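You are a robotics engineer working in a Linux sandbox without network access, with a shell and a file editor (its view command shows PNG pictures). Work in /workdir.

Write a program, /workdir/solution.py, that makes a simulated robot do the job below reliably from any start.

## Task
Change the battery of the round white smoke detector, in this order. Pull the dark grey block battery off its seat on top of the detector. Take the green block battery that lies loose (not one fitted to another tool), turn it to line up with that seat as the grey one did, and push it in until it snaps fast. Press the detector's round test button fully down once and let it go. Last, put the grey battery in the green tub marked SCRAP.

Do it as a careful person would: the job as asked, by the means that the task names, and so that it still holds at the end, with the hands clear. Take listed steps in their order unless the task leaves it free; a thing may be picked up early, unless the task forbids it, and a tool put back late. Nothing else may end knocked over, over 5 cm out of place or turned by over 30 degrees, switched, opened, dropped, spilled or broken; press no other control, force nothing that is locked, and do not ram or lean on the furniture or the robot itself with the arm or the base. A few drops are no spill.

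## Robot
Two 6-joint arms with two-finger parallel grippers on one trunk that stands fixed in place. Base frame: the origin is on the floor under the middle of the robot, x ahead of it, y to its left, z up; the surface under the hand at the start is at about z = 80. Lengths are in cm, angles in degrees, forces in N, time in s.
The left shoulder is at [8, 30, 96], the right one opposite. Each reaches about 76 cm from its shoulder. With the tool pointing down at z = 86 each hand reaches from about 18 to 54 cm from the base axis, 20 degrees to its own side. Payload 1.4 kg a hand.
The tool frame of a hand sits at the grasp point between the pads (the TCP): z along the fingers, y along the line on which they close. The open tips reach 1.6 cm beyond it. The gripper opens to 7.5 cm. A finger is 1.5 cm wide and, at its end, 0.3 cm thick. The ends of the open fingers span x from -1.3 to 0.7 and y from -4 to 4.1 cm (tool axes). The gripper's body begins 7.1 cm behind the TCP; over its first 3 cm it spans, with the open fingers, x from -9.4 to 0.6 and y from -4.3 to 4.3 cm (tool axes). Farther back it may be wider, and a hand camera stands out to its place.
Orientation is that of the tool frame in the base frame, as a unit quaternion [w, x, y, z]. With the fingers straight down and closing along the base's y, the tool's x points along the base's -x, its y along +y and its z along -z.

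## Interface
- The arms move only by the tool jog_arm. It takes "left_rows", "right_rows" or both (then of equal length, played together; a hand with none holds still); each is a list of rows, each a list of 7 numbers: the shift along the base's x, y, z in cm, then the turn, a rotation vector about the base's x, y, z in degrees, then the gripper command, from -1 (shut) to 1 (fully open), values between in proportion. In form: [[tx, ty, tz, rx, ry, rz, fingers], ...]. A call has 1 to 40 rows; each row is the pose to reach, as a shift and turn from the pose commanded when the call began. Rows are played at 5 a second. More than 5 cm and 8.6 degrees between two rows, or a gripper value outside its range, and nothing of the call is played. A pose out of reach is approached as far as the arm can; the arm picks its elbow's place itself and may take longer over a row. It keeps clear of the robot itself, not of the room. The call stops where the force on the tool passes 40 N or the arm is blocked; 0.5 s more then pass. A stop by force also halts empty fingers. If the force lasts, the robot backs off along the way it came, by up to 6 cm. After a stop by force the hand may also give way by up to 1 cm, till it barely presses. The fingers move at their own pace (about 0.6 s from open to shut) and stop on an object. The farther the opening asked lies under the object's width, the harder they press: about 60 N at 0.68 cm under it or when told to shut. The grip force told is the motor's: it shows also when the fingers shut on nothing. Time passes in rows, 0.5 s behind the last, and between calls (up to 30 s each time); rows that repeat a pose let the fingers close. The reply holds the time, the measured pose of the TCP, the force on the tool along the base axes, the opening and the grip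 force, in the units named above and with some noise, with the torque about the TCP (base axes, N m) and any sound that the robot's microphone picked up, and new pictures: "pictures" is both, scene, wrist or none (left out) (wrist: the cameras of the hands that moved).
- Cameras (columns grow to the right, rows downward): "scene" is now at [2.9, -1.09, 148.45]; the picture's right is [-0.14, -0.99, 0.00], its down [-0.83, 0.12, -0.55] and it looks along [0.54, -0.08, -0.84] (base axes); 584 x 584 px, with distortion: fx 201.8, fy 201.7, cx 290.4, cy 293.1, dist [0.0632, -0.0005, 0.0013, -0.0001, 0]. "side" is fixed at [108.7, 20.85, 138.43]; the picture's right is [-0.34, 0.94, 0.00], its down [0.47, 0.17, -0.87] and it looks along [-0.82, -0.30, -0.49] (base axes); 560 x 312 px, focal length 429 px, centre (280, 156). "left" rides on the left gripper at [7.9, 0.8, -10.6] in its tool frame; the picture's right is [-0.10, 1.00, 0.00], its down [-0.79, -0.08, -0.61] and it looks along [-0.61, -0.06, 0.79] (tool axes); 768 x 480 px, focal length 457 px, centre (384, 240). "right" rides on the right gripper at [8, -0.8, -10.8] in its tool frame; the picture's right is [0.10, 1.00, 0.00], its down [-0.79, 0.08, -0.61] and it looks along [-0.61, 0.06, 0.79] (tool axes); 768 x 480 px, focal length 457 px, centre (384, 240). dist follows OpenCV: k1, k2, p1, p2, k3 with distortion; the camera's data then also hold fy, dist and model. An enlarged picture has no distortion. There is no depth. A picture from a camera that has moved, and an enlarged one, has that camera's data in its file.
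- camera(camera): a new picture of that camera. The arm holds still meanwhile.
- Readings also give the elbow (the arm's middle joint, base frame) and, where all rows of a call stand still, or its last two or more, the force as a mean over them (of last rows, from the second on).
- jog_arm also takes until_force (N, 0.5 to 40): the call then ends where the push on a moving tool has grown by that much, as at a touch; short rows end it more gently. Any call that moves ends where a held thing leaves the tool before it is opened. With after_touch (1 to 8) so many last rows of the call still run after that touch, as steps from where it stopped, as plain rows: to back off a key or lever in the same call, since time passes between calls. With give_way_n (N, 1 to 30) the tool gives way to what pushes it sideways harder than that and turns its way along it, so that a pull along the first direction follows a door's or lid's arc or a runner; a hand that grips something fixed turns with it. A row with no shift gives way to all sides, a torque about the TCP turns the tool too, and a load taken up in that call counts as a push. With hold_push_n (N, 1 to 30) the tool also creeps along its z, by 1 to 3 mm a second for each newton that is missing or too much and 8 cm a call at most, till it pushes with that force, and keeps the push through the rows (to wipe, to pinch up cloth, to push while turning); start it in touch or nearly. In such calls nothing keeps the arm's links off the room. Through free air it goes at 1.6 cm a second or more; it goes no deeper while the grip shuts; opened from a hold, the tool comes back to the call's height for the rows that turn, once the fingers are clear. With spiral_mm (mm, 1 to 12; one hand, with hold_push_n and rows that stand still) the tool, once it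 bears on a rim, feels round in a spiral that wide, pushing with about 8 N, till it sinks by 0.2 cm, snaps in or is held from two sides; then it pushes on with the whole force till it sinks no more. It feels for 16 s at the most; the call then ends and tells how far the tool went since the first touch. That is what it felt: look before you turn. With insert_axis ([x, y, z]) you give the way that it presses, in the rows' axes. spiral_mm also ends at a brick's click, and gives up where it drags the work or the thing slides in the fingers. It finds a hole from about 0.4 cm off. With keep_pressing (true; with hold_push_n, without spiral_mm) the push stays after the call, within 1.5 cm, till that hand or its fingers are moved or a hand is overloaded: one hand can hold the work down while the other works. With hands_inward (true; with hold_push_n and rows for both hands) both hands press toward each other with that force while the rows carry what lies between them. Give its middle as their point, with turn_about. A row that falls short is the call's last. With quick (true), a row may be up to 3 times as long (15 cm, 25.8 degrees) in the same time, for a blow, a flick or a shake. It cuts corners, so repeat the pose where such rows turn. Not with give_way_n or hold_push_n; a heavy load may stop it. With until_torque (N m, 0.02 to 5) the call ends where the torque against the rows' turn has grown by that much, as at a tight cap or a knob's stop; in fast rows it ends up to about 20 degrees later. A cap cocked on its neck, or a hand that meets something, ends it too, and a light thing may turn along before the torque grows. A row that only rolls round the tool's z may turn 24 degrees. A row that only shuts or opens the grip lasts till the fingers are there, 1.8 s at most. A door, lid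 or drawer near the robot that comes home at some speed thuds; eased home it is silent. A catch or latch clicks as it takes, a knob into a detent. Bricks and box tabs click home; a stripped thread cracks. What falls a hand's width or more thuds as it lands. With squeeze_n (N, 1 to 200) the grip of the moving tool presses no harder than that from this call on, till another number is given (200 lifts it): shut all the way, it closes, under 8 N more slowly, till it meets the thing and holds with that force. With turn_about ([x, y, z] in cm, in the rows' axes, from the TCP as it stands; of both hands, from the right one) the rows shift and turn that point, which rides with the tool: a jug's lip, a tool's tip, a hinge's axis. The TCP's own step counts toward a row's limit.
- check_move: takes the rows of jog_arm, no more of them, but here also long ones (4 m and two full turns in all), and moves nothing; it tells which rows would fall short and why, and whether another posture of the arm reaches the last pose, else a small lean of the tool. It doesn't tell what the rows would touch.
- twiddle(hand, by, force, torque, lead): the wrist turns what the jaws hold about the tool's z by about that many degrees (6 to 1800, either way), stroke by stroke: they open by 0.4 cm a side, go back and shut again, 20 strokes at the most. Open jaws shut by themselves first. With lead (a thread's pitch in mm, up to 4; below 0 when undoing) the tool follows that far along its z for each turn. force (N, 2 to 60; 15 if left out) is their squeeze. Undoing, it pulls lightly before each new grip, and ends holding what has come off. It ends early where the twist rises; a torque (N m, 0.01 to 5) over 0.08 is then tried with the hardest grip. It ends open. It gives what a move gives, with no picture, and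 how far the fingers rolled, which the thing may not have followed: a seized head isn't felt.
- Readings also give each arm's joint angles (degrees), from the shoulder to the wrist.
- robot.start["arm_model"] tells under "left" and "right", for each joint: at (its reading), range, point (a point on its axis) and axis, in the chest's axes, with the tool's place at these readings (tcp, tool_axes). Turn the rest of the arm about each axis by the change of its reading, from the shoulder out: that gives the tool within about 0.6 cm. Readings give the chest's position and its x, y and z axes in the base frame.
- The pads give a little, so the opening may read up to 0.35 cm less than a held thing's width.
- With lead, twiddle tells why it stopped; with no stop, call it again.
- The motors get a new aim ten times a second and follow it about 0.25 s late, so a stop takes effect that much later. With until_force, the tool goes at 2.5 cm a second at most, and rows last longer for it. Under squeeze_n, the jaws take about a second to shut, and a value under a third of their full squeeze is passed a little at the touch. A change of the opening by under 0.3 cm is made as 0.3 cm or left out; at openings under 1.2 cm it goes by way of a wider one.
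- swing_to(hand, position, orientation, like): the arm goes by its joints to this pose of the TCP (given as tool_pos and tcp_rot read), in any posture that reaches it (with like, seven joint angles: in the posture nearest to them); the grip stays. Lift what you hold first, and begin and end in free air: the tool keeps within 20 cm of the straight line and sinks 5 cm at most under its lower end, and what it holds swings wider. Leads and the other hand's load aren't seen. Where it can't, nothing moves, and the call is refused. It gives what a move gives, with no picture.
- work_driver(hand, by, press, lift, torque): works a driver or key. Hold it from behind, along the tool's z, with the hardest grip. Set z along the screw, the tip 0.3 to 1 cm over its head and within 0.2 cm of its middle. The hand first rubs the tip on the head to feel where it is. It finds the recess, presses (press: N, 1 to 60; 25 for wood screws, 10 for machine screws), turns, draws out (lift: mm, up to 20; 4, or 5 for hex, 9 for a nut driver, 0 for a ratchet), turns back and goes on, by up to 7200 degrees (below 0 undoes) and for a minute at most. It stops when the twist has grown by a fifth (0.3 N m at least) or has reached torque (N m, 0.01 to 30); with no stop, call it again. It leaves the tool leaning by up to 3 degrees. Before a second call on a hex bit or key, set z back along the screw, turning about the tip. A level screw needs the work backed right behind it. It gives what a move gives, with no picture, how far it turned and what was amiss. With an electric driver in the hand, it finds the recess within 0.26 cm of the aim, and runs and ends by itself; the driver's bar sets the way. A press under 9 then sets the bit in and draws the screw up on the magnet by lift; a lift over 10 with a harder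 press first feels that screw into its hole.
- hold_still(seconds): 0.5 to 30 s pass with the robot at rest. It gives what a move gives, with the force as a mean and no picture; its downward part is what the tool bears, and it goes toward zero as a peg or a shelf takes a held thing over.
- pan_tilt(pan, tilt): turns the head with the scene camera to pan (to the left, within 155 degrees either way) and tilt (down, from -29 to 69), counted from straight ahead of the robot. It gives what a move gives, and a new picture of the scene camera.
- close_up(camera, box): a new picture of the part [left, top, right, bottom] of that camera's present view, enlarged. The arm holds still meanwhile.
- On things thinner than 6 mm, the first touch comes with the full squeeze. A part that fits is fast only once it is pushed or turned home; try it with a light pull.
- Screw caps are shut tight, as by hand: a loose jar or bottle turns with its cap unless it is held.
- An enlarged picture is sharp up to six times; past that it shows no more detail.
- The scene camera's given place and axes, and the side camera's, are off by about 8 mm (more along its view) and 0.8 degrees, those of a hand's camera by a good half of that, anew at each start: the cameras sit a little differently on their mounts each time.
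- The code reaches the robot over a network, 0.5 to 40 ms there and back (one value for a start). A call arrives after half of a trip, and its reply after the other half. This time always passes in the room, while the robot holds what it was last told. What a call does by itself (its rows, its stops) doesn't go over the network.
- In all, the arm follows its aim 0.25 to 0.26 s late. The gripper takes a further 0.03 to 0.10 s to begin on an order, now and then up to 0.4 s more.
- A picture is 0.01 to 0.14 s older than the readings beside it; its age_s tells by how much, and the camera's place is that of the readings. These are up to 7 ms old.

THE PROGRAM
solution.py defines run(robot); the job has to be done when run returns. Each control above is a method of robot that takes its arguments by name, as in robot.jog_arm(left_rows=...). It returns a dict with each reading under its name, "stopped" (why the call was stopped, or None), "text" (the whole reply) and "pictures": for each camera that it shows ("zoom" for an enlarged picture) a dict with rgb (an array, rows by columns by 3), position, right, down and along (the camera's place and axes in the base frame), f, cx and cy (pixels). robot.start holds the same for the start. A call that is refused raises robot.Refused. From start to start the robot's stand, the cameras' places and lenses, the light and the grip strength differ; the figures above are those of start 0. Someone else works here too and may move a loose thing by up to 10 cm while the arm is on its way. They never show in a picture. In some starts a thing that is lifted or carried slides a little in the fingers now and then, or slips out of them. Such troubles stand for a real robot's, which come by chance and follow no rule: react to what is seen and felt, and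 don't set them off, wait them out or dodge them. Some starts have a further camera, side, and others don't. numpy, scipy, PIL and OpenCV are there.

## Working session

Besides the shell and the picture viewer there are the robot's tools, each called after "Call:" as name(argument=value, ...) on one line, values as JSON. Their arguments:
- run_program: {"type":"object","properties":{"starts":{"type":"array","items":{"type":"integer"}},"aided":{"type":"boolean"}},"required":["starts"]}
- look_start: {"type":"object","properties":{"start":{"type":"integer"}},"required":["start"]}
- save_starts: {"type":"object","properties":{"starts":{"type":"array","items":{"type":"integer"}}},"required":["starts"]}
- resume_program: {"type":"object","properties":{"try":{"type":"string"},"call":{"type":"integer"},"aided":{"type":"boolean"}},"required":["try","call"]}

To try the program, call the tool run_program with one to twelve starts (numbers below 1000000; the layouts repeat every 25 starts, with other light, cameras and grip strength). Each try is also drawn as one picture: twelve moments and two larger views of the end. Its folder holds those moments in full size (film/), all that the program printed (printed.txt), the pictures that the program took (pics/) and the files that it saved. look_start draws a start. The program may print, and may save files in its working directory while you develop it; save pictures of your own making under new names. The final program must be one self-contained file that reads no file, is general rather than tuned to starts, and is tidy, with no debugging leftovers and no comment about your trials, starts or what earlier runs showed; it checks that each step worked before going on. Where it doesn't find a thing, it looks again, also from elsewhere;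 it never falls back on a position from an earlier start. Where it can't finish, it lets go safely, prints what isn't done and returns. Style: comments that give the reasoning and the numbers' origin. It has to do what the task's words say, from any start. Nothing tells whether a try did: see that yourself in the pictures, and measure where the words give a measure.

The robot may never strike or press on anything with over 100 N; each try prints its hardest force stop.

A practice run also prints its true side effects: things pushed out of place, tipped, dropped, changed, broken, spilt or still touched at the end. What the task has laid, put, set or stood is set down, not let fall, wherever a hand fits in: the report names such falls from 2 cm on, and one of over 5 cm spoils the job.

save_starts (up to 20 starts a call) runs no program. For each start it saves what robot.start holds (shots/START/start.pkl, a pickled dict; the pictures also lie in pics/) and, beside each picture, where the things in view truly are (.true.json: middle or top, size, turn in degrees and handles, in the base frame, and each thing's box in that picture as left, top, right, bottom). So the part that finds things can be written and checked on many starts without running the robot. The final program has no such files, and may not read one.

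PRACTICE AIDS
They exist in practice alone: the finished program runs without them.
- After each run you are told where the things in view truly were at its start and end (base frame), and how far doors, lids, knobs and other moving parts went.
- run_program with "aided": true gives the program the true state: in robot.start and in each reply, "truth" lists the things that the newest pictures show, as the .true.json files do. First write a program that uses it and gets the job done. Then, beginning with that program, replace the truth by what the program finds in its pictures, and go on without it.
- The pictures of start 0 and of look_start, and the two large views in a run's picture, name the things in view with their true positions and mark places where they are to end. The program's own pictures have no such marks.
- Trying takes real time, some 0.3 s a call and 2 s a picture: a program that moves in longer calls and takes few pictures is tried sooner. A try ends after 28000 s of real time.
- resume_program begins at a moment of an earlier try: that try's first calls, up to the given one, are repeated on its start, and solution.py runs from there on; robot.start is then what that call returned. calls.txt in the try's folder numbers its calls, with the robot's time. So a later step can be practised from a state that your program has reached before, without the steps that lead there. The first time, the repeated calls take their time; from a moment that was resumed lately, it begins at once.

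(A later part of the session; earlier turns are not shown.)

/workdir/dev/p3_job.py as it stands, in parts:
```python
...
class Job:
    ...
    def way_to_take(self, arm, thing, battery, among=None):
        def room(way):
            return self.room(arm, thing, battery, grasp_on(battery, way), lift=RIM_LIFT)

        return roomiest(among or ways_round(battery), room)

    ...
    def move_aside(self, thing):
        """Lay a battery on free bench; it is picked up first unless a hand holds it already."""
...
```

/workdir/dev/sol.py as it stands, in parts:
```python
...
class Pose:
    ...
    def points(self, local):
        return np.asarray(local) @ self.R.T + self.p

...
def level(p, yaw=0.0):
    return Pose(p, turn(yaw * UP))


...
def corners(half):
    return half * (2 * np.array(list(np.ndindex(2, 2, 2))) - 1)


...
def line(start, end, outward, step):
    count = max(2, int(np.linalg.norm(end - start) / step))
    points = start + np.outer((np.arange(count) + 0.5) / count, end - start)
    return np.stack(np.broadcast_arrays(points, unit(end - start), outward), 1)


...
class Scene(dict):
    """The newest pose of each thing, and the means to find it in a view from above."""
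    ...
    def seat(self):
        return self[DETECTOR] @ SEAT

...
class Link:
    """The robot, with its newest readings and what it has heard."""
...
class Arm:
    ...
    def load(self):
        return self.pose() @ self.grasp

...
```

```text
truly, at the end (base frame, cm): smoke detector middle [45.2, 5.2, 81.5], turned 0.0 degrees; smoke detector test button middle [45.2, 3.0, 83.4], slid to -0.0 (shut 0.0, open 0.4); grey block battery middle [50.2, -23.3, 81.2], turned -1.0 degrees; green offcut tub middle [47.0, -23.0, 83.5], turned -90.0 degrees; pipe offcut middle [44.2, -26.0, 81.2], turned -81.0 degrees; pipe offcut middle [47.2, -25.9, 81.2], turned -63.0 degrees; pipe offcut middle [44.2, -19.0, 81.2], turned -90.0 degrees; pipe offcut middle [47.2, -18.9, 81.2], turned -72.0 degrees; oak moulding middle [62.0, -44.0, 84.0], turned -90.0 degrees; fixing batten middle [63.0, 32.0, 82.2], turned -90.0 degrees; pipe offcut middle [51.2, -17.4, 81.2], turned -51.0 degrees; sunk screw head middle [63.0, 22.0, 84.4], turned to -0.0 degrees (shut 0.0, open 360.0); green block battery middle [45.2, 7.2, 83.9], turned -1.0 degrees; glue gun trigger middle [69.1, -60.4, 88.5], slid to -0.0 (shut 0.0, open 1.2); glue gun switch middle [70.0, -62.0, 94.9], turned to -8.0 degrees (shut -8.0, open 8.0); skirting sample middle [62.5, -21.0, 85.9], turned -90.0 degrees
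truly, parts that move: smoke detector test button slides from 0 (shut) to 4 (open) mm: -0 at the start, -0 to 4 on the way, -0 at the end; sunk screw head turns from 0 (shut) to 360 (open) degrees: -0 at the start, -0 to -0 on the way, -0 at the end; proud nail slides from 0 (shut) to 16 (open) mm: 0 at the start, 0 to 0 on the way, 0 at the end; glue gun trigger slides from 0 (shut) to 12 (open) mm: -0 at the start, -0 to -0 on the way, -0 at the end; glue gun switch turns from -8 (shut) to 8 (open) degrees: -8 at the start, -8 to -8 on the way, -8 at the end; left screw head turns from 0 (shut) to 360 (open) degrees: -0 at the start, -0 to -0 on the way, -0 at the end; middle screw head turns from 0 (shut) to 360 (open) degrees: -0 at the start, -0 to -0 on the way, -0 at the end; middle screw slides from 0 (shut) to 22 (open) mm: -0 at the start, -0 to -0 on the way, -0 at the end
done: pull off the grey battery
done: snap in the green battery
done: press the test button
done: put the grey battery in the tub

start 40: the program ran to its end; ended at 164 s after 113 calls; force stops 0; side effects: none; picture: runs/043_start40/film.png
truly, at the start (base frame, cm): smoke detector middle [50.0, 5.0, 81.5], turned 0.0 degrees; smoke detector test button middle [50.0, 2.8, 83.4], slid to -0.0 (shut 0.0, open 0.4); grey block battery middle [50.0, 7.0, 83.9], turned 0.0 degrees; green offcut tub middle [52.0, -23.0, 83.5], turned -90.0 degrees; pipe offcut middle [49.2, -26.0, 81.1], turned -81.0 degrees; pipe offcut middle [52.2, -25.9, 81.1], turned -63.0 degrees; pipe offcut middle [49.2, -19.0, 81.1], turned -90.0 degrees; green block battery middle [50.0, 18.0, 80.8], turned 0.0 degrees; pipe offcut middle [52.2, -18.9, 81.1], turned -72.0 degrees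; pipe offcut middle [55.2, -18.9, 81.1], turned -54.0 degrees; middle screw head middle [68.0, 32.0, 86.6], turned to -0.0 degrees (shut 0.0, open 360.0); fixing batten middle [68.0, 32.0, 82.2], turned -90.0 degrees; left screw head middle [68.0, 42.0, 86.6], turned to -0.0 degrees (shut 0.0, open 360.0); skirting sample middle [67.5, -21.0, 85.9], turned -90.0 degrees; oak moulding middle [67.0, -44.0, 84.0], turned -90.0 degrees; stud offcut middle [68.0, 7.0, 83.1], turned -90.0 degrees
truly, at the end (base frame, cm): smoke detector middle [50.0, 5.1, 81.5], turned 0.0 degrees; smoke detector test button middle [50.0, 2.9, 83.4], slid to -0.0 (shut 0.0, open 0.4); grey block battery middle [55.3, -23.3, 81.2], turned -1.0 degrees; green offcut tub middle [52.0, -23.0, 83.5], turned -90.0 degrees; pipe offcut middle [49.2, -26.0, 81.1], turned -81.0 degrees; pipe offcut middle [52.2, -25.9, 81.1], turned -63.0 degrees; pipe offcut middle [49.2, -19.0, 81.1], turned -90.0 degrees; pipe offcut middle [52.2, -18.9, 81.1], turned -72.0 degrees; pipe offcut middle [55.2, -18.9, 81.1], turned -54.0 degrees; left screw head middle [68.0, 42.0, 86.6], turned to -0.0 degrees (shut 0.0, open 360.0); middle screw head middle [68.0, 32.0, 86.6], turned to -0.0 degrees (shut 0.0, open 360.0); oak moulding middle [67.0, -44.0, 84.0], turned -90.0 degrees; fixing batten middle [68.0, 32.0, 82.2], turned -90.0 degrees; skirting sample middle [67.5, -21.0, 85.9], turned -90.0 degrees; green block battery middle [50.0, 7.1, 83.9], turned -1.0 degrees; sunk screw head middle [68.0, 22.0, 84.4], turned to -0.0 degrees (shut 0.0, open 360.0)
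truly, parts that move: smoke detector test button slides from 0 (shut) to 4 (open) mm: -0 at the start, -0 to 4 on the way, -0 at the end; middle screw head turns from 0 (shut) to 360 (open) degrees: -0 at the start, -0 to -0 on the way, -0 at the end; left screw head turns from 0 (shut) to 360 (open) degrees: -0 at the start, -0 to -0 on the way, -0 at the end; sunk screw head turns from 0 (shut) to 360 (open) degrees: -0 at the start, -0 to -0 on the way, -0 at the end; left screw slides from 0 (shut) to 22 (open) mm: -0 at the start, -0 to -0 on the way, -0 at the end; middle screw slides from 0 (shut) to 22 (open) mm: -0 at the start, -0 to -0 on the way, -0 at the end; proud nail slides from 0 (shut) to 16 (open) mm: 0 at the start, 0 to 0 on the way, 0 at the end
done: pull off the grey battery
done: snap in the green battery
done: press the test button
done: put the grey battery in the tub

start 41: the program ran to its end; ended at 176 s after 132 calls; force stops 0; side effects: none; picture: runs/043_start41/film.png
truly, at the start (base frame, cm): smoke detector middle [50.0, 10.0, 81.5], turned 0.0 degrees; smoke detector test button middle [50.0, 7.8, 83.4], slid to -0.0 (shut 0.0, open 0.4); grey block battery middle [50.0, 12.0, 83.9], turned 0.0 degrees; green offcut tub middle [52.0, -18.0, 83.5], turned -90.0 degrees; green block battery middle [50.0, 23.0, 80.8], turned 0.0 degrees; pipe offcut middle [49.2, -21.0, 81.1], turned -81.0 degrees; pipe offcut middle [52.2, -20.9, 81.1], turned -63.0 degrees; pipe offcut middle [49.2, -14.0, 81.1], turned -90.0 degrees; pipe offcut middle [52.2, -13.9, 81.1], turned -72.0 degrees; pipe offcut middle [55.2, -13.9, 81.1], turned -54.0 degrees; fixing batten middle [68.0, 37.0, 82.2], turned -90.0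 degrees; oak moulding middle [67.0, -39.0, 84.0], turned -90.0 degrees; skirting sample middle [67.5, -16.0, 85.9], turned -90.0 degrees; stud offcut middle [68.0, 12.0, 83.1], turned -90.0 degrees; claw hammer middle [80.8, 31.3, 81.6], turned -90.0 degrees; dowel joint block middle [81.0, -20.0, 82.0], turned -90.0 degrees
truly, at the end (base frame, cm): smoke detector middle [50.2, 10.0, 81.5], turned 0.0 degrees; smoke detector test button middle [50.2, 7.8, 83.4], slid to -0.0 (shut 0.0, open 0.4); grey block battery middle [55.0, -18.0, 81.2], turned 0.0 degrees; green offcut tub middle [52.0, -18.0, 83.5], turned -90.0 degrees; pipe offcut middle [49.2, -21.0, 81.1], turned -81.0 degrees; pipe offcut middle [52.2, -20.9, 81.1], turned -63.0 degrees; green block battery middle [50.2, 12.0, 83.9], turned -1.0 degrees; pipe offcut middle [49.2, -14.0, 81.1], turned -90.0 degrees; oak moulding middle [67.0, -39.0, 84.0], turned -90.0 degrees; pipe offcut middle [52.2, -13.9, 81.1], turned -72.0 degrees; fixing batten middle [68.0, 37.0, 82.2], turned -90.0 degrees; sunk screw head middle [68.0, 27.0, 84.4], turned to -0.0 degrees (shut 0.0, open 360.0); pipe offcut middle [55.5, -13.0, 81.2], turned -49.0 degrees; glue gun trigger middle [74.1, -55.4, 88.5], slid to -0.0 (shut 0.0, open 1.2); glue gun switch middle [75.0, -57.0, 94.9], turned to -8.0 degrees (shut -8.0, open 8.0)
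truly, parts that move: smoke detector test button slides from 0 (shut) to 4 (open) mm: -0 at the start, -0 to 4 on the way, -0 at the end; glue gun switch turns from -8 (shut) to 8 (open) degrees: -8 at the start, -8 to -8 on the way, -8 at the end; middle screw head turns from 0 (shut) to 360 (open) degrees: -0 at the start, -0 to -0 on the way, -0 at the end; left screw head turns from 0 (shut) to 360 (open) degrees: -0 at the start, -0 to -0 on the way, -0 at the end; sunk screw head turns from 0 (shut) to 360 (open) degrees: -0 at the start, -0 to -0 on the way, -0 at the end; middle screw slides from 0 (shut) to 22 (open) mm: -0 at the start, -0 to -0 on the way, -0 at the end; proud nail slides from 0 (shut) to 16 (open) mm: 0 at the start, 0 to 0 on the way, 0 at the end; left screw slides from 0 (shut) to 22 (open) mm: -0 at the start, -0 to -0 on the way, -0 at the end
done: pull off the grey battery
done: snap in the green battery
done: press the test button
done: put the grey battery in the tub

start 42: the program ran to its end; ended at 171 s after 126 calls; force stops 0; side effects: none; picture: runs/043_start42/film.png
truly, at the start (base frame, cm): smoke detector middle [50.0, 0.0, 81.5], turned 0.0 degrees; smoke detector test button middle [50.0, -2.2, 83.4], slid to -0.0 (shut 0.0, open 0.4); grey block battery middle [50.0, 2.0, 83.9], turned 0.0 degrees; green offcut tub middle [52.0, -28.0, 83.5], turned -90.0 degrees; pipe offcut middle [49.2, -31.0, 81.1], turned -81.0 degrees; pipe offcut middle [49.2, -24.0, 81.1], turned -90.0 degrees; pipe offcut middle [52.2, -30.9, 81.1], turned -63.0 degrees; pipe offcut middle [52.2, -23.9, 81.1], turned -72.0 degrees; pipe offcut middle [55.2, -23.9, 81.1], turned -54.0 degrees; green block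 battery middle [50.0, 13.0, 80.8], turned 0.0 degrees; fixing batten middle [68.0, 27.0, 82.2], turned -90.0 degrees; skirting sample middle [67.5, -26.0, 85.9], turned -90.0 degrees; oak moulding middle [67.0, -49.0, 84.0], turned -90.0 degrees; stud offcut middle [68.0, 2.0, 83.1], turned -90.0 degrees; fluted dowel middle [81.0, -30.0, 85.2], slid to 0.0 (shut 0.0, open 2.5); dowel joint block middle [81.0, -30.0, 82.0], turned -90.0 degrees
truly, at the end (base frame, cm): smoke detector middle [50.1, 0.1, 81.5], turned 0.0 degrees; smoke detector test button middle [50.1, -2.1, 83.4], slid to -0.0 (shut 0.0, open 0.4); grey block battery middle [54.9, -28.1, 81.2], turned -2.0 degrees; green offcut tub middle [52.0, -28.0, 83.5], turned -90.0 degrees; pipe offcut middle [49.2, -31.0, 81.2], turned -81.0 degrees; pipe offcut middle [52.2, -30.9, 81.2], turned -63.0 degrees; pipe offcut middle [49.2, -24.0, 81.2], turned -90.0 degrees; pipe offcut middle [52.2, -23.9, 81.2], turned -72.0 degrees; pipe offcut middle [55.2, -23.7, 81.1], turned -50.0 degrees; oak moulding middle [67.0, -49.0, 84.0], turned -90.0 degrees; skirting sample middle [67.5, -26.0, 85.9], turned -90.0 degrees; fixing batten middle [68.0, 27.0, 82.2], turned -90.0 degrees; sunk screw head middle [68.0, 17.0, 84.4], turned to -0.0 degrees (shut 0.0, open 360.0)
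truly, parts that move: smoke detector test button slides from 0 (shut) to 4 (open) mm: -0 at the start, -0 to 4 on the way, -0 at the end; fluted dowel slides from 0 (shut) to 25 (open) mm: 0 at the start, 0 to 0 on the way, 0 at the end; left screw head turns from 0 (shut) to 360 (open) degrees: -0 at the start, -0 to -0 on the way, -0 at the end; middle screw head turns from 0 (shut) to 360 (open) degrees: -0 at the start, -0 to -0 on the way, -0 at the end; sunk screw head turns from 0 (shut) to 360 (open) degrees: -0 at the start, -0 to -0 on the way, -0 at the end; middle screw slides from 0 (shut) to 22 (open) mm: -0 at the start, -0 to -0 on the way, -0 at the end; proud nail slides from 0 (shut) to 16 (open) mm: 0 at the start, 0 to 0 on the way, 0 at the end; left screw slides from 0 (shut) to 22 (open) mm: -0 at the start, -0 to -0 on the way, -0 at the end
done: pull off the grey battery
done: snap in the green battery
done: press the test button
done: put the grey battery in the tub

start 43: the program ran to its end; ended at 155 s after 124 calls; force stops 0; side effects: none; picture: runs/043_start43/film.png
truly, at the start (base frame, cm): smoke detector middle [45.0, 5.0, 81.5], turned 0.0 degrees; smoke detector test button middle [45.0, 2.8, 83.4], slid to -0.0 (shut 0.0, open 0.4); grey block battery middle [45.0, 7.0, 83.9], turned 0.0 degrees; green offcut tub middle [47.0, -23.0, 83.5], turned -90.0 degrees; green block battery middle [45.0, 18.0, 80.8], turned 0.0 degrees; pipe offcut middle [44.2, -26.0, 81.1], turned -81.0 degrees; pipe offcut middle [47.2, -25.9, 81.1], turned -63.0 degrees; pipe offcut middle [44.2, -19.0, 81.1], turned -90.0 degrees; pipe offcut middle [47.2, -18.9, 81.1], turned -72.0 degrees; pipe offcut middle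 [50.2, -18.9, 81.1], turned -54.0 degrees; fixing batten middle [63.0, 32.0, 82.2], turned -90.0 degrees; stud offcut middle [63.0, 7.0, 83.1], turned -90.0 degrees; skirting sample middle [62.5, -21.0, 85.9], turned -90.0 degrees; oak moulding middle [62.0, -44.0, 84.0], turned -90.0 degrees; claw hammer middle [75.8, 26.3, 81.6], turned -90.0 degrees; drill driver chuck middle [78.7, 41.0, 100.7], turned to -0.0 degrees (shut 0.0, open 360.0)
truly, at the end (base frame, cm): smoke detector middle [44.9, 5.3, 81.5], turned -1.0 degrees; smoke detector test button middle [44.9, 3.1, 83.4], slid to -0.0 (shut 0.0, open 0.4); grey block battery middle [50.3, -23.1, 81.2], turned -1.0 degrees; green offcut tub middle [47.0, -23.0, 83.5], turned -90.0 degrees; pipe offcut middle [44.2, -26.0, 81.2], turned -81.0 degrees; pipe offcut middle [47.2, -25.9, 81.2], turned -63.0 degrees; pipe offcut middle [44.2, -19.0, 81.2], turned -90.0 degrees; pipe offcut middle [47.2, -18.9, 81.2], turned -72.0 degrees; pipe offcut middle [50.1, -18.5, 81.1], turned -52.0 degrees; oak moulding middle [62.0, -44.0, 84.0], turned -90.0 degrees; fixing batten middle [63.0, 32.0, 82.2], turned -90.0 degrees; green block battery middle [45.0, 7.3, 83.9], turned -2.0 degrees; skirting sample middle [62.5, -21.0, 85.9], turned -90.0 degrees; sunk screw head middle [63.0, 22.0, 84.4], turned to -0.0 degrees (shut 0.0, open 360.0)
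truly, parts that move: smoke detector test button slides from 0 (shut) to 4 (open) mm: -0 at the start, -0 to 4 on the way, -0 at the end; drill driver chuck turns from 0 (shut) to 360 (open) degrees: -0 at the start, -0 to -0 on the way, -0 at the end; glue gun trigger slides from 0 (shut) to 12 (open) mm: -0 at the start, -0 to -0 on the way, -0 at the end; glue gun switch turns from -8 (shut) to 8 (open) degrees: -8 at the start, -8 to -8 on the way, -8 at the end; left screw head turns from 0 (shut) to 360 (open) degrees: -0 at the start, -0 to -0 on the way, -0 at the end; middle screw head turns from 0 (shut) to 360 (open) degrees: -0 at the start, -0 to -0 on the way, -0 at the end; sunk screw head turns from 0 (shut) to 360 (open) degrees: -0 at the start, -0 to -0 on the way, -0 at the end; middle screw slides from 0 (shut) to 22 (open) mm: -0 at the start, -0 to -0 on the way, -0 at the end
done: pull off the grey battery
done: snap in the green battery
done: press the test button
done: put the grey battery in the tub

start 44: the program ran to its end; ended at 203 s after 154 calls; force stops 0; side effects: none; picture: runs/043_start44/film.png
truly, at the start (base frame, cm): smoke detector middle [50.0, 5.0, 81.5], turned 0.0 degrees; smoke detector test button middle [50.0, 2.8, 83.4], slid to -0.0 (shut 0.0, open 0.4); grey block battery middle [50.0, 7.0, 83.9], turned 0.0 degrees; green offcut tub middle [52.0, -23.0, 83.5], turned -90.0 degrees; pipe offcut middle [49.2, -26.0, 81.1], turned -81.0 degrees; pipe offcut middle [52.2, -25.9, 81.1], turned -63.0 degrees; pipe offcut middle [49.2, -19.0, 81.1], turned -90.0 degrees; green block battery middle [50.0, 18.0, 80.8], turned 0.0 degrees; pipe offcut middle [52.2, -18.9, 81.1], turned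 -72.0 degrees; pipe offcut middle [55.2, -18.9, 81.1], turned -54.0 degrees; fixing batten middle [68.0, 32.0, 82.2], turned -90.0 degrees; skirting sample middle [67.5, -21.0, 85.9], turned -90.0 degrees; oak moulding middle [67.0, -44.0, 84.0], turned -90.0 degrees; stud offcut middle [68.0, 7.0, 83.1], turned -90.0 degrees; claw hammer middle [80.8, 26.3, 81.6], turned -90.0 degrees; fluted dowel middle [81.0, -25.0, 85.2], slid to 0.0 (shut 0.0, open 2.5)
truly, at the end (base frame, cm): smoke detector middle [49.7, 5.4, 81.5], turned 1.0 degrees; smoke detector test button middle [49.8, 3.2, 83.4], slid to -0.0 (shut 0.0, open 0.4); grey block battery middle [55.4, -23.2, 81.2], turned 0.0 degrees; green offcut tub middle [52.0, -23.0, 83.5], turned -90.0 degrees; pipe offcut middle [49.2, -26.0, 81.2], turned -81.0 degrees; pipe offcut middle [52.2, -25.9, 81.2], turned -63.0 degrees; pipe offcut middle [49.2, -19.0, 81.2], turned -90.0 degrees; pipe offcut middle [52.2, -18.9, 81.2], turned -72.0 degrees; pipe offcut middle [55.1, -18.5, 81.1], turned -52.0 degrees; oak moulding middle [67.0, -44.0, 84.0], turned -90.0 degrees; green block battery middle [49.7, 7.4, 83.9], turned 0.0 degrees; fixing batten middle [68.0, 32.0, 82.2], turned -90.0 degrees; sunk screw head middle [68.0, 22.0, 84.4], turned to -0.0 degrees (shut 0.0, open 360.0); skirting sample middle [67.5, -21.0, 85.9], turned -90.0 degrees
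truly, parts that move: smoke detector test button slides from 0 (shut) to 4 (open) mm: -0 at the start, -0 to 4 on the way, -0 at the end; fluted dowel slides from 0 (shut) to 25 (open) mm: 0 at the start, 0 to 0 on the way, 0 at the end; left screw head turns from 0 (shut) to 360 (open) degrees: -0 at the start, -0 to -0 on the way, -0 at the end; middle screw head turns from 0 (shut) to 360 (open) degrees: -0 at the start, -0 to -0 on the way, -0 at the end; sunk screw head turns from 0 (shut) to 360 (open) degrees: -0 at the start, -0 to -0 on the way, -0 at the end; middle screw slides from 0 (shut) to 22 (open) mm: -0 at the start, -0 to -0 on the way, -0 at the end; proud nail slides from 0 (shut) to 16 (open) mm: 0 at the start, 0 to 0 on the way, 0 at the end; left screw slides from 0 (shut) to 22 (open) mm: -0 at the start, -0 to -0 on the way, -0 at the end
done: pull off the grey battery
done: snap in the green battery
done: press the test button
setback: the grey battery lies at another angle
setback: there is no way to lay the grey battery aside
setback: the grey battery lies at another angle
done: put the grey battery in the tub

start 45: the program ran to its end; ended at 185 s after 135 calls; force stops 0; side effects: none; picture: runs/043_start45/film.png
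truly, at the start (base frame, cm): smoke detector middle [50.0, 10.0, 81.5], turned 0.0 degrees; smoke detector test button middle [50.0, 7.8, 83.4], slid to -0.0 (shut 0.0, open 0.4); grey block battery middle [50.0, 12.0, 83.9], turned 0.0 degrees; green offcut tub middle [52.0, -18.0, 83.5], turned -90.0 degrees; green block battery middle [50.0, 23.0, 80.8], turned 0.0 degrees; pipe offcut middle [49.2, -21.0, 81.1], turned -81.0 degrees; pipe offcut middle [52.2, -20.9, 81.1], turned -63.0 degrees; pipe offcut middle [49.2, -14.0, 81.1], turned -90.0 degrees; pipe offcut middle [52.2, -13.9, 81.1], turned -72.0 degrees; pipe offcut middle [55.2, -13.9, 81.1], turned -54.0 degrees; middle screw head middle [68.0, 37.0, 86.6], turned to -0.0 degrees (shut 0.0, open 360.0); fixing batten middle [68.0, 37.0, 82.2], turned -90.0 degrees; oak moulding middle [67.0, -39.0, 84.0], turned -90.0 degrees; left screw head middle [68.0, 47.0, 86.6], turned to -0.0 degrees (shut 0.0, open 360.0); skirting sample middle [67.5, -16.0, 85.9], turned -90.0 degrees; proud nail middle [68.0, 12.0, 87.3], slid to 0.0 (shut 0.0, open 1.6)
truly, at the end (base frame, cm): smoke detector middle [49.9, 10.2, 81.5], turned 0.0 degrees; smoke detector test button middle [49.9, 8.0, 83.4], slid to -0.0 (shut 0.0, open 0.4); grey block battery middle [55.2, -18.2, 81.2], turned 0.0 degrees; green offcut tub middle [52.0, -18.0, 83.5], turned -90.0 degrees; pipe offcut middle [49.2, -21.0, 81.2], turned -81.0 degrees; pipe offcut middle [52.2, -20.9, 81.2], turned -63.0 degrees; green block battery middle [49.9, 12.2, 83.9], turned 0.0 degrees; pipe offcut middle [49.2, -14.0, 81.2], turned -90.0 degrees; middle screw head middle [68.0, 37.0, 86.6], turned to -0.0 degrees (shut 0.0, open 360.0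); oak moulding middle [67.0, -39.0, 84.0], turned -90.0 degrees; pipe offcut middle [52.2, -13.9, 81.2], turned -72.0 degrees; left screw head middle [68.0, 47.0, 86.6], turned to -0.0 degrees (shut 0.0, open 360.0); fixing batten middle [68.0, 37.0, 82.2], turned -90.0 degrees; sunk screw head middle [68.0, 27.0, 84.4], turned to -0.0 degrees (shut 0.0, open 360.0); pipe offcut middle [55.2, -13.4, 81.1], turned -52.0 degrees; glue gun trigger middle [74.1, -55.4, 88.5], slid to -0.0 (shut 0.0, open 1.2)
truly, parts that move: smoke detector test button slides from 0 (shut) to 4 (open) mm: -0 at the start, -0 to 4 on the way, -0 at the end; middle screw head turns from 0 (shut) to 360 (open) degrees: -0 at the start, -0 to -0 on the way, -0 at the end; left screw head turns from 0 (shut) to 360 (open) degrees: -0 at the start, -0 to -0 on the way, -0 at the end; proud nail slides from 0 (shut) to 16 (open) mm: 0 at the start, 0 to 0 on the way, 0 at the end; fluted dowel slides from 0 (shut) to 25 (open) mm: 0 at the start, 0 to 0 on the way, 0 at the end; sunk screw head turns from 0 (shut) to 360 (open) degrees: -0 at the start, -0 to -0 on the way, -0 at the end; middle screw slides from 0 (shut) to 22 (open) mm: -0 at the start, -0 to -0 on the way, -0 at the end; left screw slides from 0 (shut) to 22 (open) mm: -0 at the start, -0 to -0 on the way, -0 at the end
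done: pull off the grey battery
done: snap in the green battery
done: press the test button
setback: the grey battery is not where it was
done: put the grey battery in the tub

start 46: the program ran to its end; ended at 168 s after 122 calls; force stops 0; side effects: none; picture: runs/043_start46/film.png
truly, at the start (base frame, cm): smoke detector middle [50.0, 0.0, 81.5], turned 0.0 degrees; smoke detector test button middle [50.0, -2.2, 83.4], slid to -0.0 (shut 0.0, open 0.4); grey block battery middle [50.0, 2.0, 83.9], turned 0.0 degrees; green offcut tub middle [52.0, -28.0, 83.5], turned -90.0 degrees; pipe offcut middle [49.2, -31.0, 81.1], turned -81.0 degrees; pipe offcut middle [49.2, -24.0, 81.1], turned -90.0 degrees; pipe offcut middle [52.2, -30.9, 81.1], turned -63.0 degrees; pipe offcut middle [52.2, -23.9, 81.1], turned -72.0 degrees; pipe offcut middle [55.2, -23.9, 81.1], turned -54.0 degrees; green block battery middle [50.0, 13.0, 80.8], turned 0.0 degrees; fixing batten middle [68.0, 27.0, 82.2], turned -90.0 degrees; skirting sample middle [67.5, -26.0, 85.9], turned -90.0 degrees; oak moulding middle [67.0, -49.0, 84.0], turned -90.0 degrees; stud offcut middle [68.0, 2.0, 83.1], turned -90.0 degrees; dowel joint block middle [81.0, -30.0, 82.0], turned -90.0 degrees; claw hammer middle [80.8, 21.3, 81.6], turned -90.0 degrees
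truly, at the end (base frame, cm): smoke detector middle [49.8, 0.0, 81.5], turned 1.0 degrees; smoke detector test button middle [49.8, -2.2, 83.4], slid to -0.0 (shut 0.0, open 0.4); grey block battery middle [55.1, -28.5, 81.2], turned 1.0 degrees; green offcut tub middle [52.0, -28.0, 83.5], turned -90.0 degrees; pipe offcut middle [49.2, -31.0, 81.2], turned -81.0 degrees; pipe offcut middle [52.2, -30.9, 81.2], turned -63.0 degrees; pipe offcut middle [49.2, -24.0, 81.1], turned -90.0 degrees; pipe offcut middle [52.2, -23.9, 81.2], turned -72.0 degrees; pipe offcut middle [55.7, -23.0, 81.2], turned -52.0 degrees; oak moulding middle [67.0, -49.0, 84.0], turned -90.0 degrees; fixing batten middle [68.0, 27.0, 82.2], turned -90.0 degrees; skirting sample middle [67.5, -26.0, 85.9], turned -90.0 degrees; green block battery middle [49.8, 2.0, 83.9], turned -1.0 degrees; sunk screw head middle [68.0, 17.0, 84.4], turned to -0.0 degrees (shut 0.0, open 360.0)
truly, parts that move: smoke detector test button slides from 0 (shut) to 4 (open) mm: -0 at the start, -0 to 4 on the way, -0 at the end; left screw head turns from 0 (shut) to 360 (open) degrees: -0 at the start, -0 to -0 on the way, -0 at the end; middle screw head turns from 0 (shut) to 360 (open) degrees: -0 at the start, -0 to -0 on the way, -0 at the end; sunk screw head turns from 0 (shut) to 360 (open) degrees: -0 at the start, -0 to -0 on the way, -0 at the end; middle screw slides from 0 (shut) to 22 (open) mm: -0 at the start, -0 to -0 on the way, -0 at the end; proud nail slides from 0 (shut) to 16 (open) mm: 0 at the start, 0 to 0 on the way, 0 at the end; left screw slides from 0 (shut) to 22 (open) mm: -0 at the start, -0 to -0 on the way, -0 at the end
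done: pull off the grey battery
done: snap in the green battery
done: press the test button
done: put the grey battery in the tub

start 47: the program ran to its end; ended at 149 s after 119 calls; force stops 0; side effects: none; picture: runs/043_start47/film.png
truly, at the start (base frame, cm): smoke detector middle [45.0, 5.0, 81.5], turned 0.0 degrees; smoke detector test button middle [45.0, 2.8, 83.4], slid to -0.0 (shut 0.0, open 0.4); grey block battery middle [45.0, 7.0, 83.9], turned 0.0 degrees; green offcut tub middle [47.0, -23.0, 83.5], turned -90.0 degrees; green block battery middle [45.0, 18.0, 80.8], turned 0.0 degrees; pipe offcut middle [44.2, -26.0, 81.1], turned -81.0 degrees; pipe offcut middle [47.2, -25.9, 81.1], turned -63.0 degrees; pipe offcut middle [44.2, -19.0, 81.1], turned -90.0 degrees; pipe offcut middle [47.2, -18.9, 81.1], turned -72.0 degrees; pipe offcut middle [50.2, -18.9, 81.1], turned -54.0 degrees; fixing batten middle [63.0, 32.0, 82.2], turned -90.0 degrees; sunk screw head middle [63.0, 22.0, 84.4], turned to -0.0 degrees (shut 0.0, open 360.0); proud nail middle [63.0, 7.0, 87.3], slid to 0.0 (shut 0.0, open 1.6); stud offcut middle [63.0, 7.0, 83.1], turned -90.0 degrees; skirting sample middle [62.5, -21.0, 85.9], turned -90.0 degrees; oak moulding middle [62.0, -44.0, 84.0], turned -90.0 degrees
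truly, at the end (base frame, cm): smoke detector middle [45.1, 5.1, 81.5], turned -1.0 degrees; smoke detector test button middle [45.1, 2.9, 83.4], slid to -0.0 (shut 0.0, open 0.4); grey block battery middle [50.2, -23.3, 81.2], turned 0.0 degrees; green offcut tub middle [47.0, -23.0, 83.5], turned -90.0 degrees; pipe offcut middle [44.2, -26.0, 81.2], turned -81.0 degrees; pipe offcut middle [47.2, -25.9, 81.2], turned -63.0 degrees; pipe offcut middle [44.2, -19.0, 81.2], turned -90.0 degrees; pipe offcut middle [47.2, -18.9, 81.2], turned -72.0 degrees; pipe offcut middle [51.0, -17.9, 81.2], turned -53.0 degrees; oak moulding middle [62.0, -44.0, 84.0], turned -90.0 degrees; fixing batten middle [63.0, 32.0, 82.2], turned -90.0 degrees; sunk screw head middle [63.0, 22.0, 84.4], turned to -0.0 degrees (shut 0.0, open 360.0); green block battery middle [45.2, 7.1, 83.9], turned -2.0 degrees; skirting sample middle [62.5, -21.0, 85.9], turned -90.0 degrees; glue gun trigger middle [69.1, -60.4, 88.5], slid to -0.0 (shut 0.0, open 1.2); glue gun switch middle [70.0, -62.0, 94.9], turned to -8.0 degrees (shut -8.0, open 8.0)
truly, parts that move: smoke detector test button slides from 0 (shut) to 4 (open) mm: -0 at the start, -0 to 4 on the way, -0 at the end; sunk screw head turns from 0 (shut) to 360 (open) degrees: -0 at the start, -0 to -0 on the way, -0 at the end; proud nail slides from 0 (shut) to 16 (open) mm: 0 at the start, 0 to 0 on the way, 0 at the end; glue gun trigger slides from 0 (shut) to 12 (open) mm: -0 at the start, -0 to -0 on the way, -0 at the end; glue gun switch turns from -8 (shut) to 8 (open) degrees: -8 at the start, -8 to -8 on the way, -8 at the end; left screw head turns from 0 (shut) to 360 (open) degrees: -0 at the start, -0 to -0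 on the way, -0 at the end; middle screw head turns from 0 (shut) to 360 (open) degrees: -0 at the start, -0 to -0 on the way, -0 at the end; middle screw slides from 0 (shut) to 22 (open) mm: -0 at the start, -0 to -0 on the way, -0 at the end
done: pull off the grey battery
done: snap in the green battery
done: press the test button
done: put the grey battery in the tub
```

```bash
cd /workdir; f(){ awk '/press the test button/{p=1} p' runs/$1/log.txt | grep -v -e mount -e let_go -e oriented -e align -e 'above smoke' -e 'above green' | sed 's/ battery//; s/  */ /g' | cut -c1-175 | head -$2; }; f 043_start37 26; echo; f 043_start44 42
```

```text
[103 t127] >> done: press the test button
[103 t127] scrap_old []
[103 t127] pick ['right', 'the grey', (1, 1, 30)]
[107 t136] locate smoke detector 0.90/0.92 [50.17 11.44 79.8 ] [ 0.2 -0.9 0.7] d [ 0.1 0.2 -0.2 0.2 -0.9 -0.8] | true [50.1, 10.0, 81.5] y0.0 t0 o024
[110 t139] locate grey 0.70/0.94 [48.5 -3.47 83.08] [0.4 0.6 0.5] d [ 0.5 -4.5 2. 0.4 0.6 -0.3] | true [50.9, -5.7, 80.8] y-1.0 t0 o025
[110 t139] locate grey 0.85/1.00 [49.09 -3.96 82.29] [-2.7 10. -5. ] d [ 1. -5. 1.2 -2.8 10. -5.8] | true [50.9, -5.7, 80.8] y-1.0 t0 o026
[110 t139] locate grey 0.32/0.79 [49.18 -2.97 84.22] [80.8 6.7 2.2] d [ 1.1 -4. 3.1 -9.1 2.9 5. ] | true [50.9, -5.7, 80.8] y-1.0 t0 o027
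[110 t139] locate grey 0.39/0.89 [48.51 -3.59 83.19] [-14.8 89.9 -16.1] d [ 0.5 -4.7 2.1 -19.7 0.8 -1.6] | true [50.9, -5.7, 80.8] y-1.0 t0 o028
[112 t142] settle r [0.2, 1.5] [48.56 -3.93 85.5 ] err [-0.06 -0.07 -0.2 -0.3 0.27 0.01] F [-0.4, -0.2, -1.5] w 4.0
[113 t142] locate grey 0.72/1.00 [48.93 -4.68 82.27] [-2.3 10.1 -2.1] d [-0.2 -0.7 -0. 0.6 0.1 2.9] | true [50.9, -5.7, 80.8] y-1.0 t0 o029
[113 t142] locate grey 0.80/1.00 [48.91 -4.62 82.42] [-0.3 5.8 -0.2] d [-0.2 -0.7 0.1 2.6 -4.1 4.7] | true [50.9, -5.7, 80.8] y-1.0 t0 o030
[113 t142] locate grey 0.65/0.72 [48.98 -5.5 82.98] [ 80. 8.1 -12.8] d [-0.1 -1.5 0.7 -6.4 4. 2.5] | true [50.9, -5.7, 80.8] y-1.0 t0 o031
[113 t142] locate grey 0.65/1.00 [49.66 -4.62 81.96] [ 0.1 83.5 -0.2] d [ 0.6 -0.7 -0.3 2.4 -16.5 5. ] | true [50.9, -5.7, 80.8] y-1.0 t0 o032
[113 t142] close_on ['right', 'the grey', (1, 1, 30)]
[116 t146] settle r [0.12] [48.41 -4.55 83.7 ] err [-0.02 0.07 0.07 0.39 0.03 0.03] F [-1.6, 0.1, 2.5] w 3.99
[117 t147] fingers r [0.0] [48.43 -4.6 83.7 ] err F [-1.5, 0.0, 1.8] w 0.0
[117 t147] >> setback: the fingers did not close properly on the grey
[117 t147] survey []
[122 t152] above scrap tub 1.00/1.00 [ 52.53 -17.66 83.5 ] [0. 0. 2.8] | true [52.3, -19.1, 83.5] y-88.0 t0 o034
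[123 t152] above grey 1.00/1.00 [51.04 -4.31 80.85] [ 0. 0. -0.8] | true [50.9, -5.7, 80.8] y-1.0 t0 o035
[124 t152] scrap_old []
[124 t152] move_aside ['the grey']
[124 t152] >> setback: there is no way to lay the grey aside
[124 t152] survey []
[127 t152] above scrap tub 1.00/1.00 [ 52.53 -17.66 83.5 ] [0. 0. 2.8] | true [52.3, -19.1, 83.5] y-88.0 t0 o038
[128 t152] above grey 1.00/1.00 [51.04 -4.3 80.85] [ 0. 0. -0.8] | true [50.9, -5.7, 80.8] y-1.0 t0 o039

[107 t139] >> done: press the test button
[107 t139] scrap_old []
[107 t139] pick ['right', 'the grey', (1, 1, 22)]
[111 t148] locate smoke detector 0.93/0.88 [50.52 6.18 80.51] [-1.5 1.4 1.2] d [-0.4 -0.6 0.5 -1.5 1.4 1.2] | true [49.7, 5.4, 81.5] y1.0 t0 o024
[115 t153] locate grey 0.25/1.00 [48.7 -4.17 80.41] [-0.1 0.9 -2.8] d [-0.1 -0.7 -0.7 -0.1 0.9 -1.1] | true [42.4, -5.1, 80.8] y-1.0 t0 o025
[115 t153] locate grey 0.72/0.43 [48.26 -3.58 80.26] [-8.8 -1.5 0.5] d [-0.6 -0.1 -0.8 -8.8 -1.4 2.2] | true [42.4, -5.1, 80.8] y-1.0 t0 o026
[115 t153] locate grey 0.50/0.91 [49.08 0.74 82.84] [91.8 6.6 -8.7] d [0.3 4.2 1.8 2.1 9.7 0.3] | true [42.4, -5.1, 80.8] y-1.0 t0 o027
[115 t153] locate grey 1.00/0.54 [45.7 -3.52 79.57] [ 1.1 64.6 -1.4] d [ -3.1 -0.1 -1.5 -0.6 -25.4 0. ] | true [42.4, -5.1, 80.8] y-1.0 t0 o028
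[115 t153] >> setback: the grey lies at another angle
[115 t153] scrap_old []
[115 t153] move_aside ['the grey']
[115 t153] >> setback: there is no way to lay the grey aside
[115 t153] survey []
[120 t159] above scrap tub 1.00/1.00 [ 52.82 -22.79 83.5 ] [ 0. 0. -0.] | true [52.0, -23.0, 83.5] y-90.0 t0 o030
[121 t159] locate grey 0.90/1.00 [39.65 -4.6 81.59] [-1.7 93. -3.6] d [-1.6 -0. 0.5 -2.3 3. -1.8] | true [40.1, -5.3, 80.8] y0.0 t0 o031
[121 t159] above grey 0.90/1.00 [39.26 -4.55 82.3 ] [ 0.9 90. -0.9] | true [40.1, -5.3, 80.8] y0.0 t0 o032
[122 t159] scrap_old []
[122 t159] pick ['right', 'the grey', (1, 1, 22)]
[124 t164] locate smoke detector 0.92/0.85 [50.9 6.76 80. ] [-0.2 0.1 -0.1] d [ 0.3 0.5 -0. -0.2 0.1 -1.3] | true [49.7, 5.4, 81.5] y1.0 t0 o034
[127 t167] locate grey 0.78/1.00 [39.57 -4.59 81.48] [-0.8 89. -1.2] d [ 0.3 -0. -0.8 -1.3 -1. 0.9] | true [40.1, -5.3, 80.8] y0.0 t0 o035
[127 t167] locate grey 0.80/1.00 [39.45 -4.58 81.79] [-1. 79. -2.6] d [ 0.2 -0. -0.5 -2.4 -10.9 0.2] | true [40.1, -5.3, 80.8] y0.0 t0 o036
[127 t167] locate grey 0.75/1.00 [38.33 -4.72 82.1 ] [ 80.8 55.6 -82.6] d [ -0.9 -0.2 -0.2 -3.4 -1.9 -17.2] | true [40.1, -5.3, 80.8] y0.0 t0 o037
[127 t167] locate grey 1.00/1.00 [40.86 -4.62 80.8 ] [ -0. -179.7 -0.2] d [ 1.6 -0.1 -1.5 0.1 0.3 1.2] | true [40.1, -5.3, 80.8] y0.0 t0 o038
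[127 t167] >> setback: the grey lies at another angle
[127 t167] scrap_old []
[127 t167] pick ['right', 'the grey', (1, 1, 22)]
[131 t172] locate grey 1.00/1.00 [40.82 -4.6 80.84] [ 0.2 179.9 -0.2] d [-0. 0. 0. -0.1 -0.1 -0.1] | true [40.1, -5.3, 80.8] y0.0 t0 o039
[132 t173] settle r [0.2, 1.5] [40.31 -4.54 84.36] err [-0.14 0.06 0.1 0.07 -0.08 0.04] F [-0.3, 0.7, 1.2] w 3.97
[133 t173] locate grey 0.99/1.00 [40.73 -4.4 80.8 ] [ 0.1 -179.5 -0.2] d [-0.1 0.2 -0. 0.1 0.5 0.2] | true [40.1, -5.3, 80.8] y0.0 t0 o040
[133 t173] close_on ['right', 'the grey', (1, 1, 22)]
[135 t175] settle r [0.12] [40.35 -4.31 81.83] err [-0.01 0.1 -0.2 0.27 -0.2 -0.01] F [1.9, 3.1, -0.8] w 3.96
[136 t177] fingers r [0.0] [40.35 -4.34 81.85] err F [2.6, 2.1, 0.7] w 2.51
[136 t177] carry ['right', '[ 53.82 -22.8 81.16] [ -0.1 -179.8 -0. ]']
[139 t182] locate scrap tub 1.00/0.46 [ 51.88 -21.8 83.18] [ 0.5 2.4 -0.3] d [-0.9 1. -0.3 0.5 2.4 -0.3] | true [52.0, -23.0, 83.5] y-90.0 t0 o041
[139 t182] free_floor [ 3.1 -0.1 -0. ]
[141 t185] settle r [0.15] [ 54.48 -21.91 84.21] err [-0.13 0.01 -0.18 -0.04 0.46 0.1 ] F [-0.5, -0.6, 0.8] w 2.5
[147 t190] touch_down r [] [ 54.86 -21.89 82.48] err [ 0.25 0.03 0.29 0.11 -0.46 -0.25] F [-1.1, -0.1, 3.0] w 2.5
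[147 t190] release ['right']
[149 t193] fingers r [3.9] [ 54.9 -21.94 82.48] err F [0.0, 1.0, 0.1] w 3.9
[152 t198] elbow right 40.3 [51.97, -23.21, 92.83] 10
[153 t198] locate scrap tub 1.00/0.53 [ 51.93 -21.53 83.83] [1. 0.3 1. ] d [0.1 0.3 0.3 1. 0.3 1.4] | true [52.0, -23.0, 83.5] y-90.0 t0 o042
[153 t198] >> done: put the grey in the tub
```

```bash
cd /workdir/dev; cat > off.py <<'E'
"""offline Job for planner tests"""
import sys,pickle; sys.path.insert(0,'/workdir/dev')
import numpy as np, sol as S
np.set_printoptions(precision=2,suppress=True,linewidth=200)
LAY=[(50,10),(50,0),(45,5),(50,5)]
def job(lay,start=0):
    class R: pass
    r=R(); r.start=pickle.load(open(f'/workdir/shots/{start}/start.pkl','rb'))
    j=S.Job.__new__(S.Job); j.link=S.Link(r); j.arms=j.left,j.right=S.Arm(j.link,'left'),S.Arm(j.link,'right')
    j.scene=S.Scene(); d=np.array((*LAY[lay],80.)); j.front=d[0]-8
    j.scene[S.DETECTOR]=S.level(d); j.scene[S.SCRAP]=S.level(d+(2,-28,3.5)); j.scene[S.NEW]=j.scene.seat(); j.scene[S.OLD]=S.level(d+(-1,-10,.85))
    j.snapped=j.pressed=True; j.scrapped=False
    return j,d
E
cat > t14.py <<'E'
from off import *
from multiprocessing import Pool
class Done(Exception): pass
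def one(a):
    lay,yaw,x=a; j,d=job(lay); row=''
    def pick(arm,t,w): raise Done(arm.name[0].upper() if arm is j.left else 'm')
    j.pick=pick
    for y in np.arange(0,-20.1,-1):
        b=S.level(d+(x,y,.85),yaw); j.scene[S.OLD]=b
        edge=np.concatenate([S.line(p,q,S.UP,.3)[:,0] for p,q in zip(S.corners(S.BATTERY)[[0,2,6,4]],S.corners(S.BATTERY)[[2,6,4,0]])])
        if j.scene.gap(b.points(edge),S.OLD)<0: row+=' '; continue
        w=j.way_to_take(j.right,S.OLD,b)
        if w: row+='.' if w.axis==1 else 'o'; continue
        try: j.move_aside(S.OLD)
        except Done as e: row+=str(e)
        except S.Setback: row+='X'
    return row
if __name__=='__main__':
  xs=range(10,-12,-2)
  with Pool() as p:
    for yaw in (0,25,-25):
        R=p.map(one,[(lay,yaw,x) for x in xs for lay in range(4)])
        print('yaw',yaw)
        for i,x in enumerate(xs): print(f'{x:4d}',*R[4*i:4*i+4],sep=' | ')
E
nproc; time python3 t14.py
```

```text
2
yaw 0
  10 | LLLLXXXXLLL.XXXXXXXXX | XXXXXXXm......XXXXXXX | LLLooo........XXXXXXX | XXXXXXXX....mmXXXXXXX
   8 | LLLLLLLL....XmXXXXXXX | ..............XXXXXXX | ..............XXXXXXX | LLL...........XXXXXXX
   6 |       X.......XXXXXXX |       o.......XXXXXXX |       o.......mmmXXXX |       X.......XXXXXXX
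   4 |        XL.....XXXXXXX |        o......mmXXXXX |        o......oomXXXX |        X......XXXXXXX
   2 |        XL.....XXXXXXo |        om.....oomXXXo |        oo.....oooXXXo |        oL.....mmXXXXo
   0 |        L......LmXXXXX |        oo.....oooXXXX |        oo.....oooXXXX |        o......oomXXXX
  -2 |        L.......oLXXXX |        o.......ooXXXX |        o.......oooXXX |        o.......ooXXXX
  -4 |        .........LXXXX |        .........ooXXX |        .........ooXXX |        .........oXXXX
  -6 |       ..........oXXXX |       ..........ooXXX |       ..........ooXXX |       ..........ooXXX
  -8 | ..................... | ..................... | ..................... | .....................
 -10 | ..................... | ..................... | ..................... | .....................
yaw 25
  10 | XXLLLLmm..XXXXXXXXXXX | X.........XXXXXXXXXXX | L.........XXXXXXXXXXX | XXm.......XXXXXXXXXXX
   8 |  XXXX.....XXXXXXXXXXX |  XX.......XXXXXXXXXXX |  LX.......LXXXXXXXXXX |  XXXX.....XXXXXXXXXXX
   6 |      XL...XXXXXXXXXXX |      XL...XXXXXXXXXXX |      L....LLLLmmXXXXX |      XL...XXXXXXXXXXX
   4 |       LL.....LXXXXXXX |       XL.....mmmXXXXX |       LL......ooXXXXX |       LL.....XXXXXXXX
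   2 |        L.....LLLXXXXX |        X......ooXXXXX |        L.....oooXXXXX |        L.....XmmXXXXX
   0 |         .....LLLXXXXX |         .....oooXXXXX |         .....oooXXXXX |         ......LmXXXXX
  -2 |         .....LLLXXXXX |         .....oooXXXXX |         .....oooXXXXX |         .....oooXXXXX
  -4 |        .......ooooXXX |        .......ooooXXX |        .......ooooXXX |        .......ooooXXX
  -6 |       ..........oooXX |       ..........oooXX |       ..........oooXX |       ..........oooXX
  -8 |  .................... |  .................... |  .................... |  ....................
 -10 | ..................... | ..................... | ..................... | .....................
yaw -25
  10 | LLLLLLXXXXXXXXLXXXXXX | XmmmoXXXXXXXmm..XXXXX | oooooLLLLLm.....XXXXX | LXXXXXXXXXXXXX.XXXXXX
   8 |  LLLLLLLLLXXXXLXXXXXX |  XLXoXXXmmm.....XXXXX |  LLLoL..........mmXXX |  LLLoXXXXXXXX..mXXXXX
   6 |       LLLL.....mXXXXX |       ..........XXXXX |       ..........XXXXX |       LLXXm.....XXXXX
   4 |        XLL......XXXXX |        X........XXXXX |        .........XXXXX |        XL.......XXXXX
   2 |         X.......XXXXX |         X.......XXXXX |         ........XXXXX |         X.......XXXXX
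   0 |         X.......XXXXX |         o.......XXXXX |         o.......XXXXX |         X.......XXXXX
  -2 |        L........XXXXX |        oo.......XXXXX |        oo.......XXXXX |        m........XXXXX
  -4 |       o.........XXXXX |       o.........XXXXX |       o.........XXXXX |       o.........XXXXX
  -6 |      o..............X |      o..............X |      o..............X |      o..............X
  -8 |  ..o................. |  .................... |  .................... |  ....................
 -10 | ooo.................. | ..................... | ..................... | .....................
real	2m24.342s
user	4m19.863s
sys	0m1.208s
```

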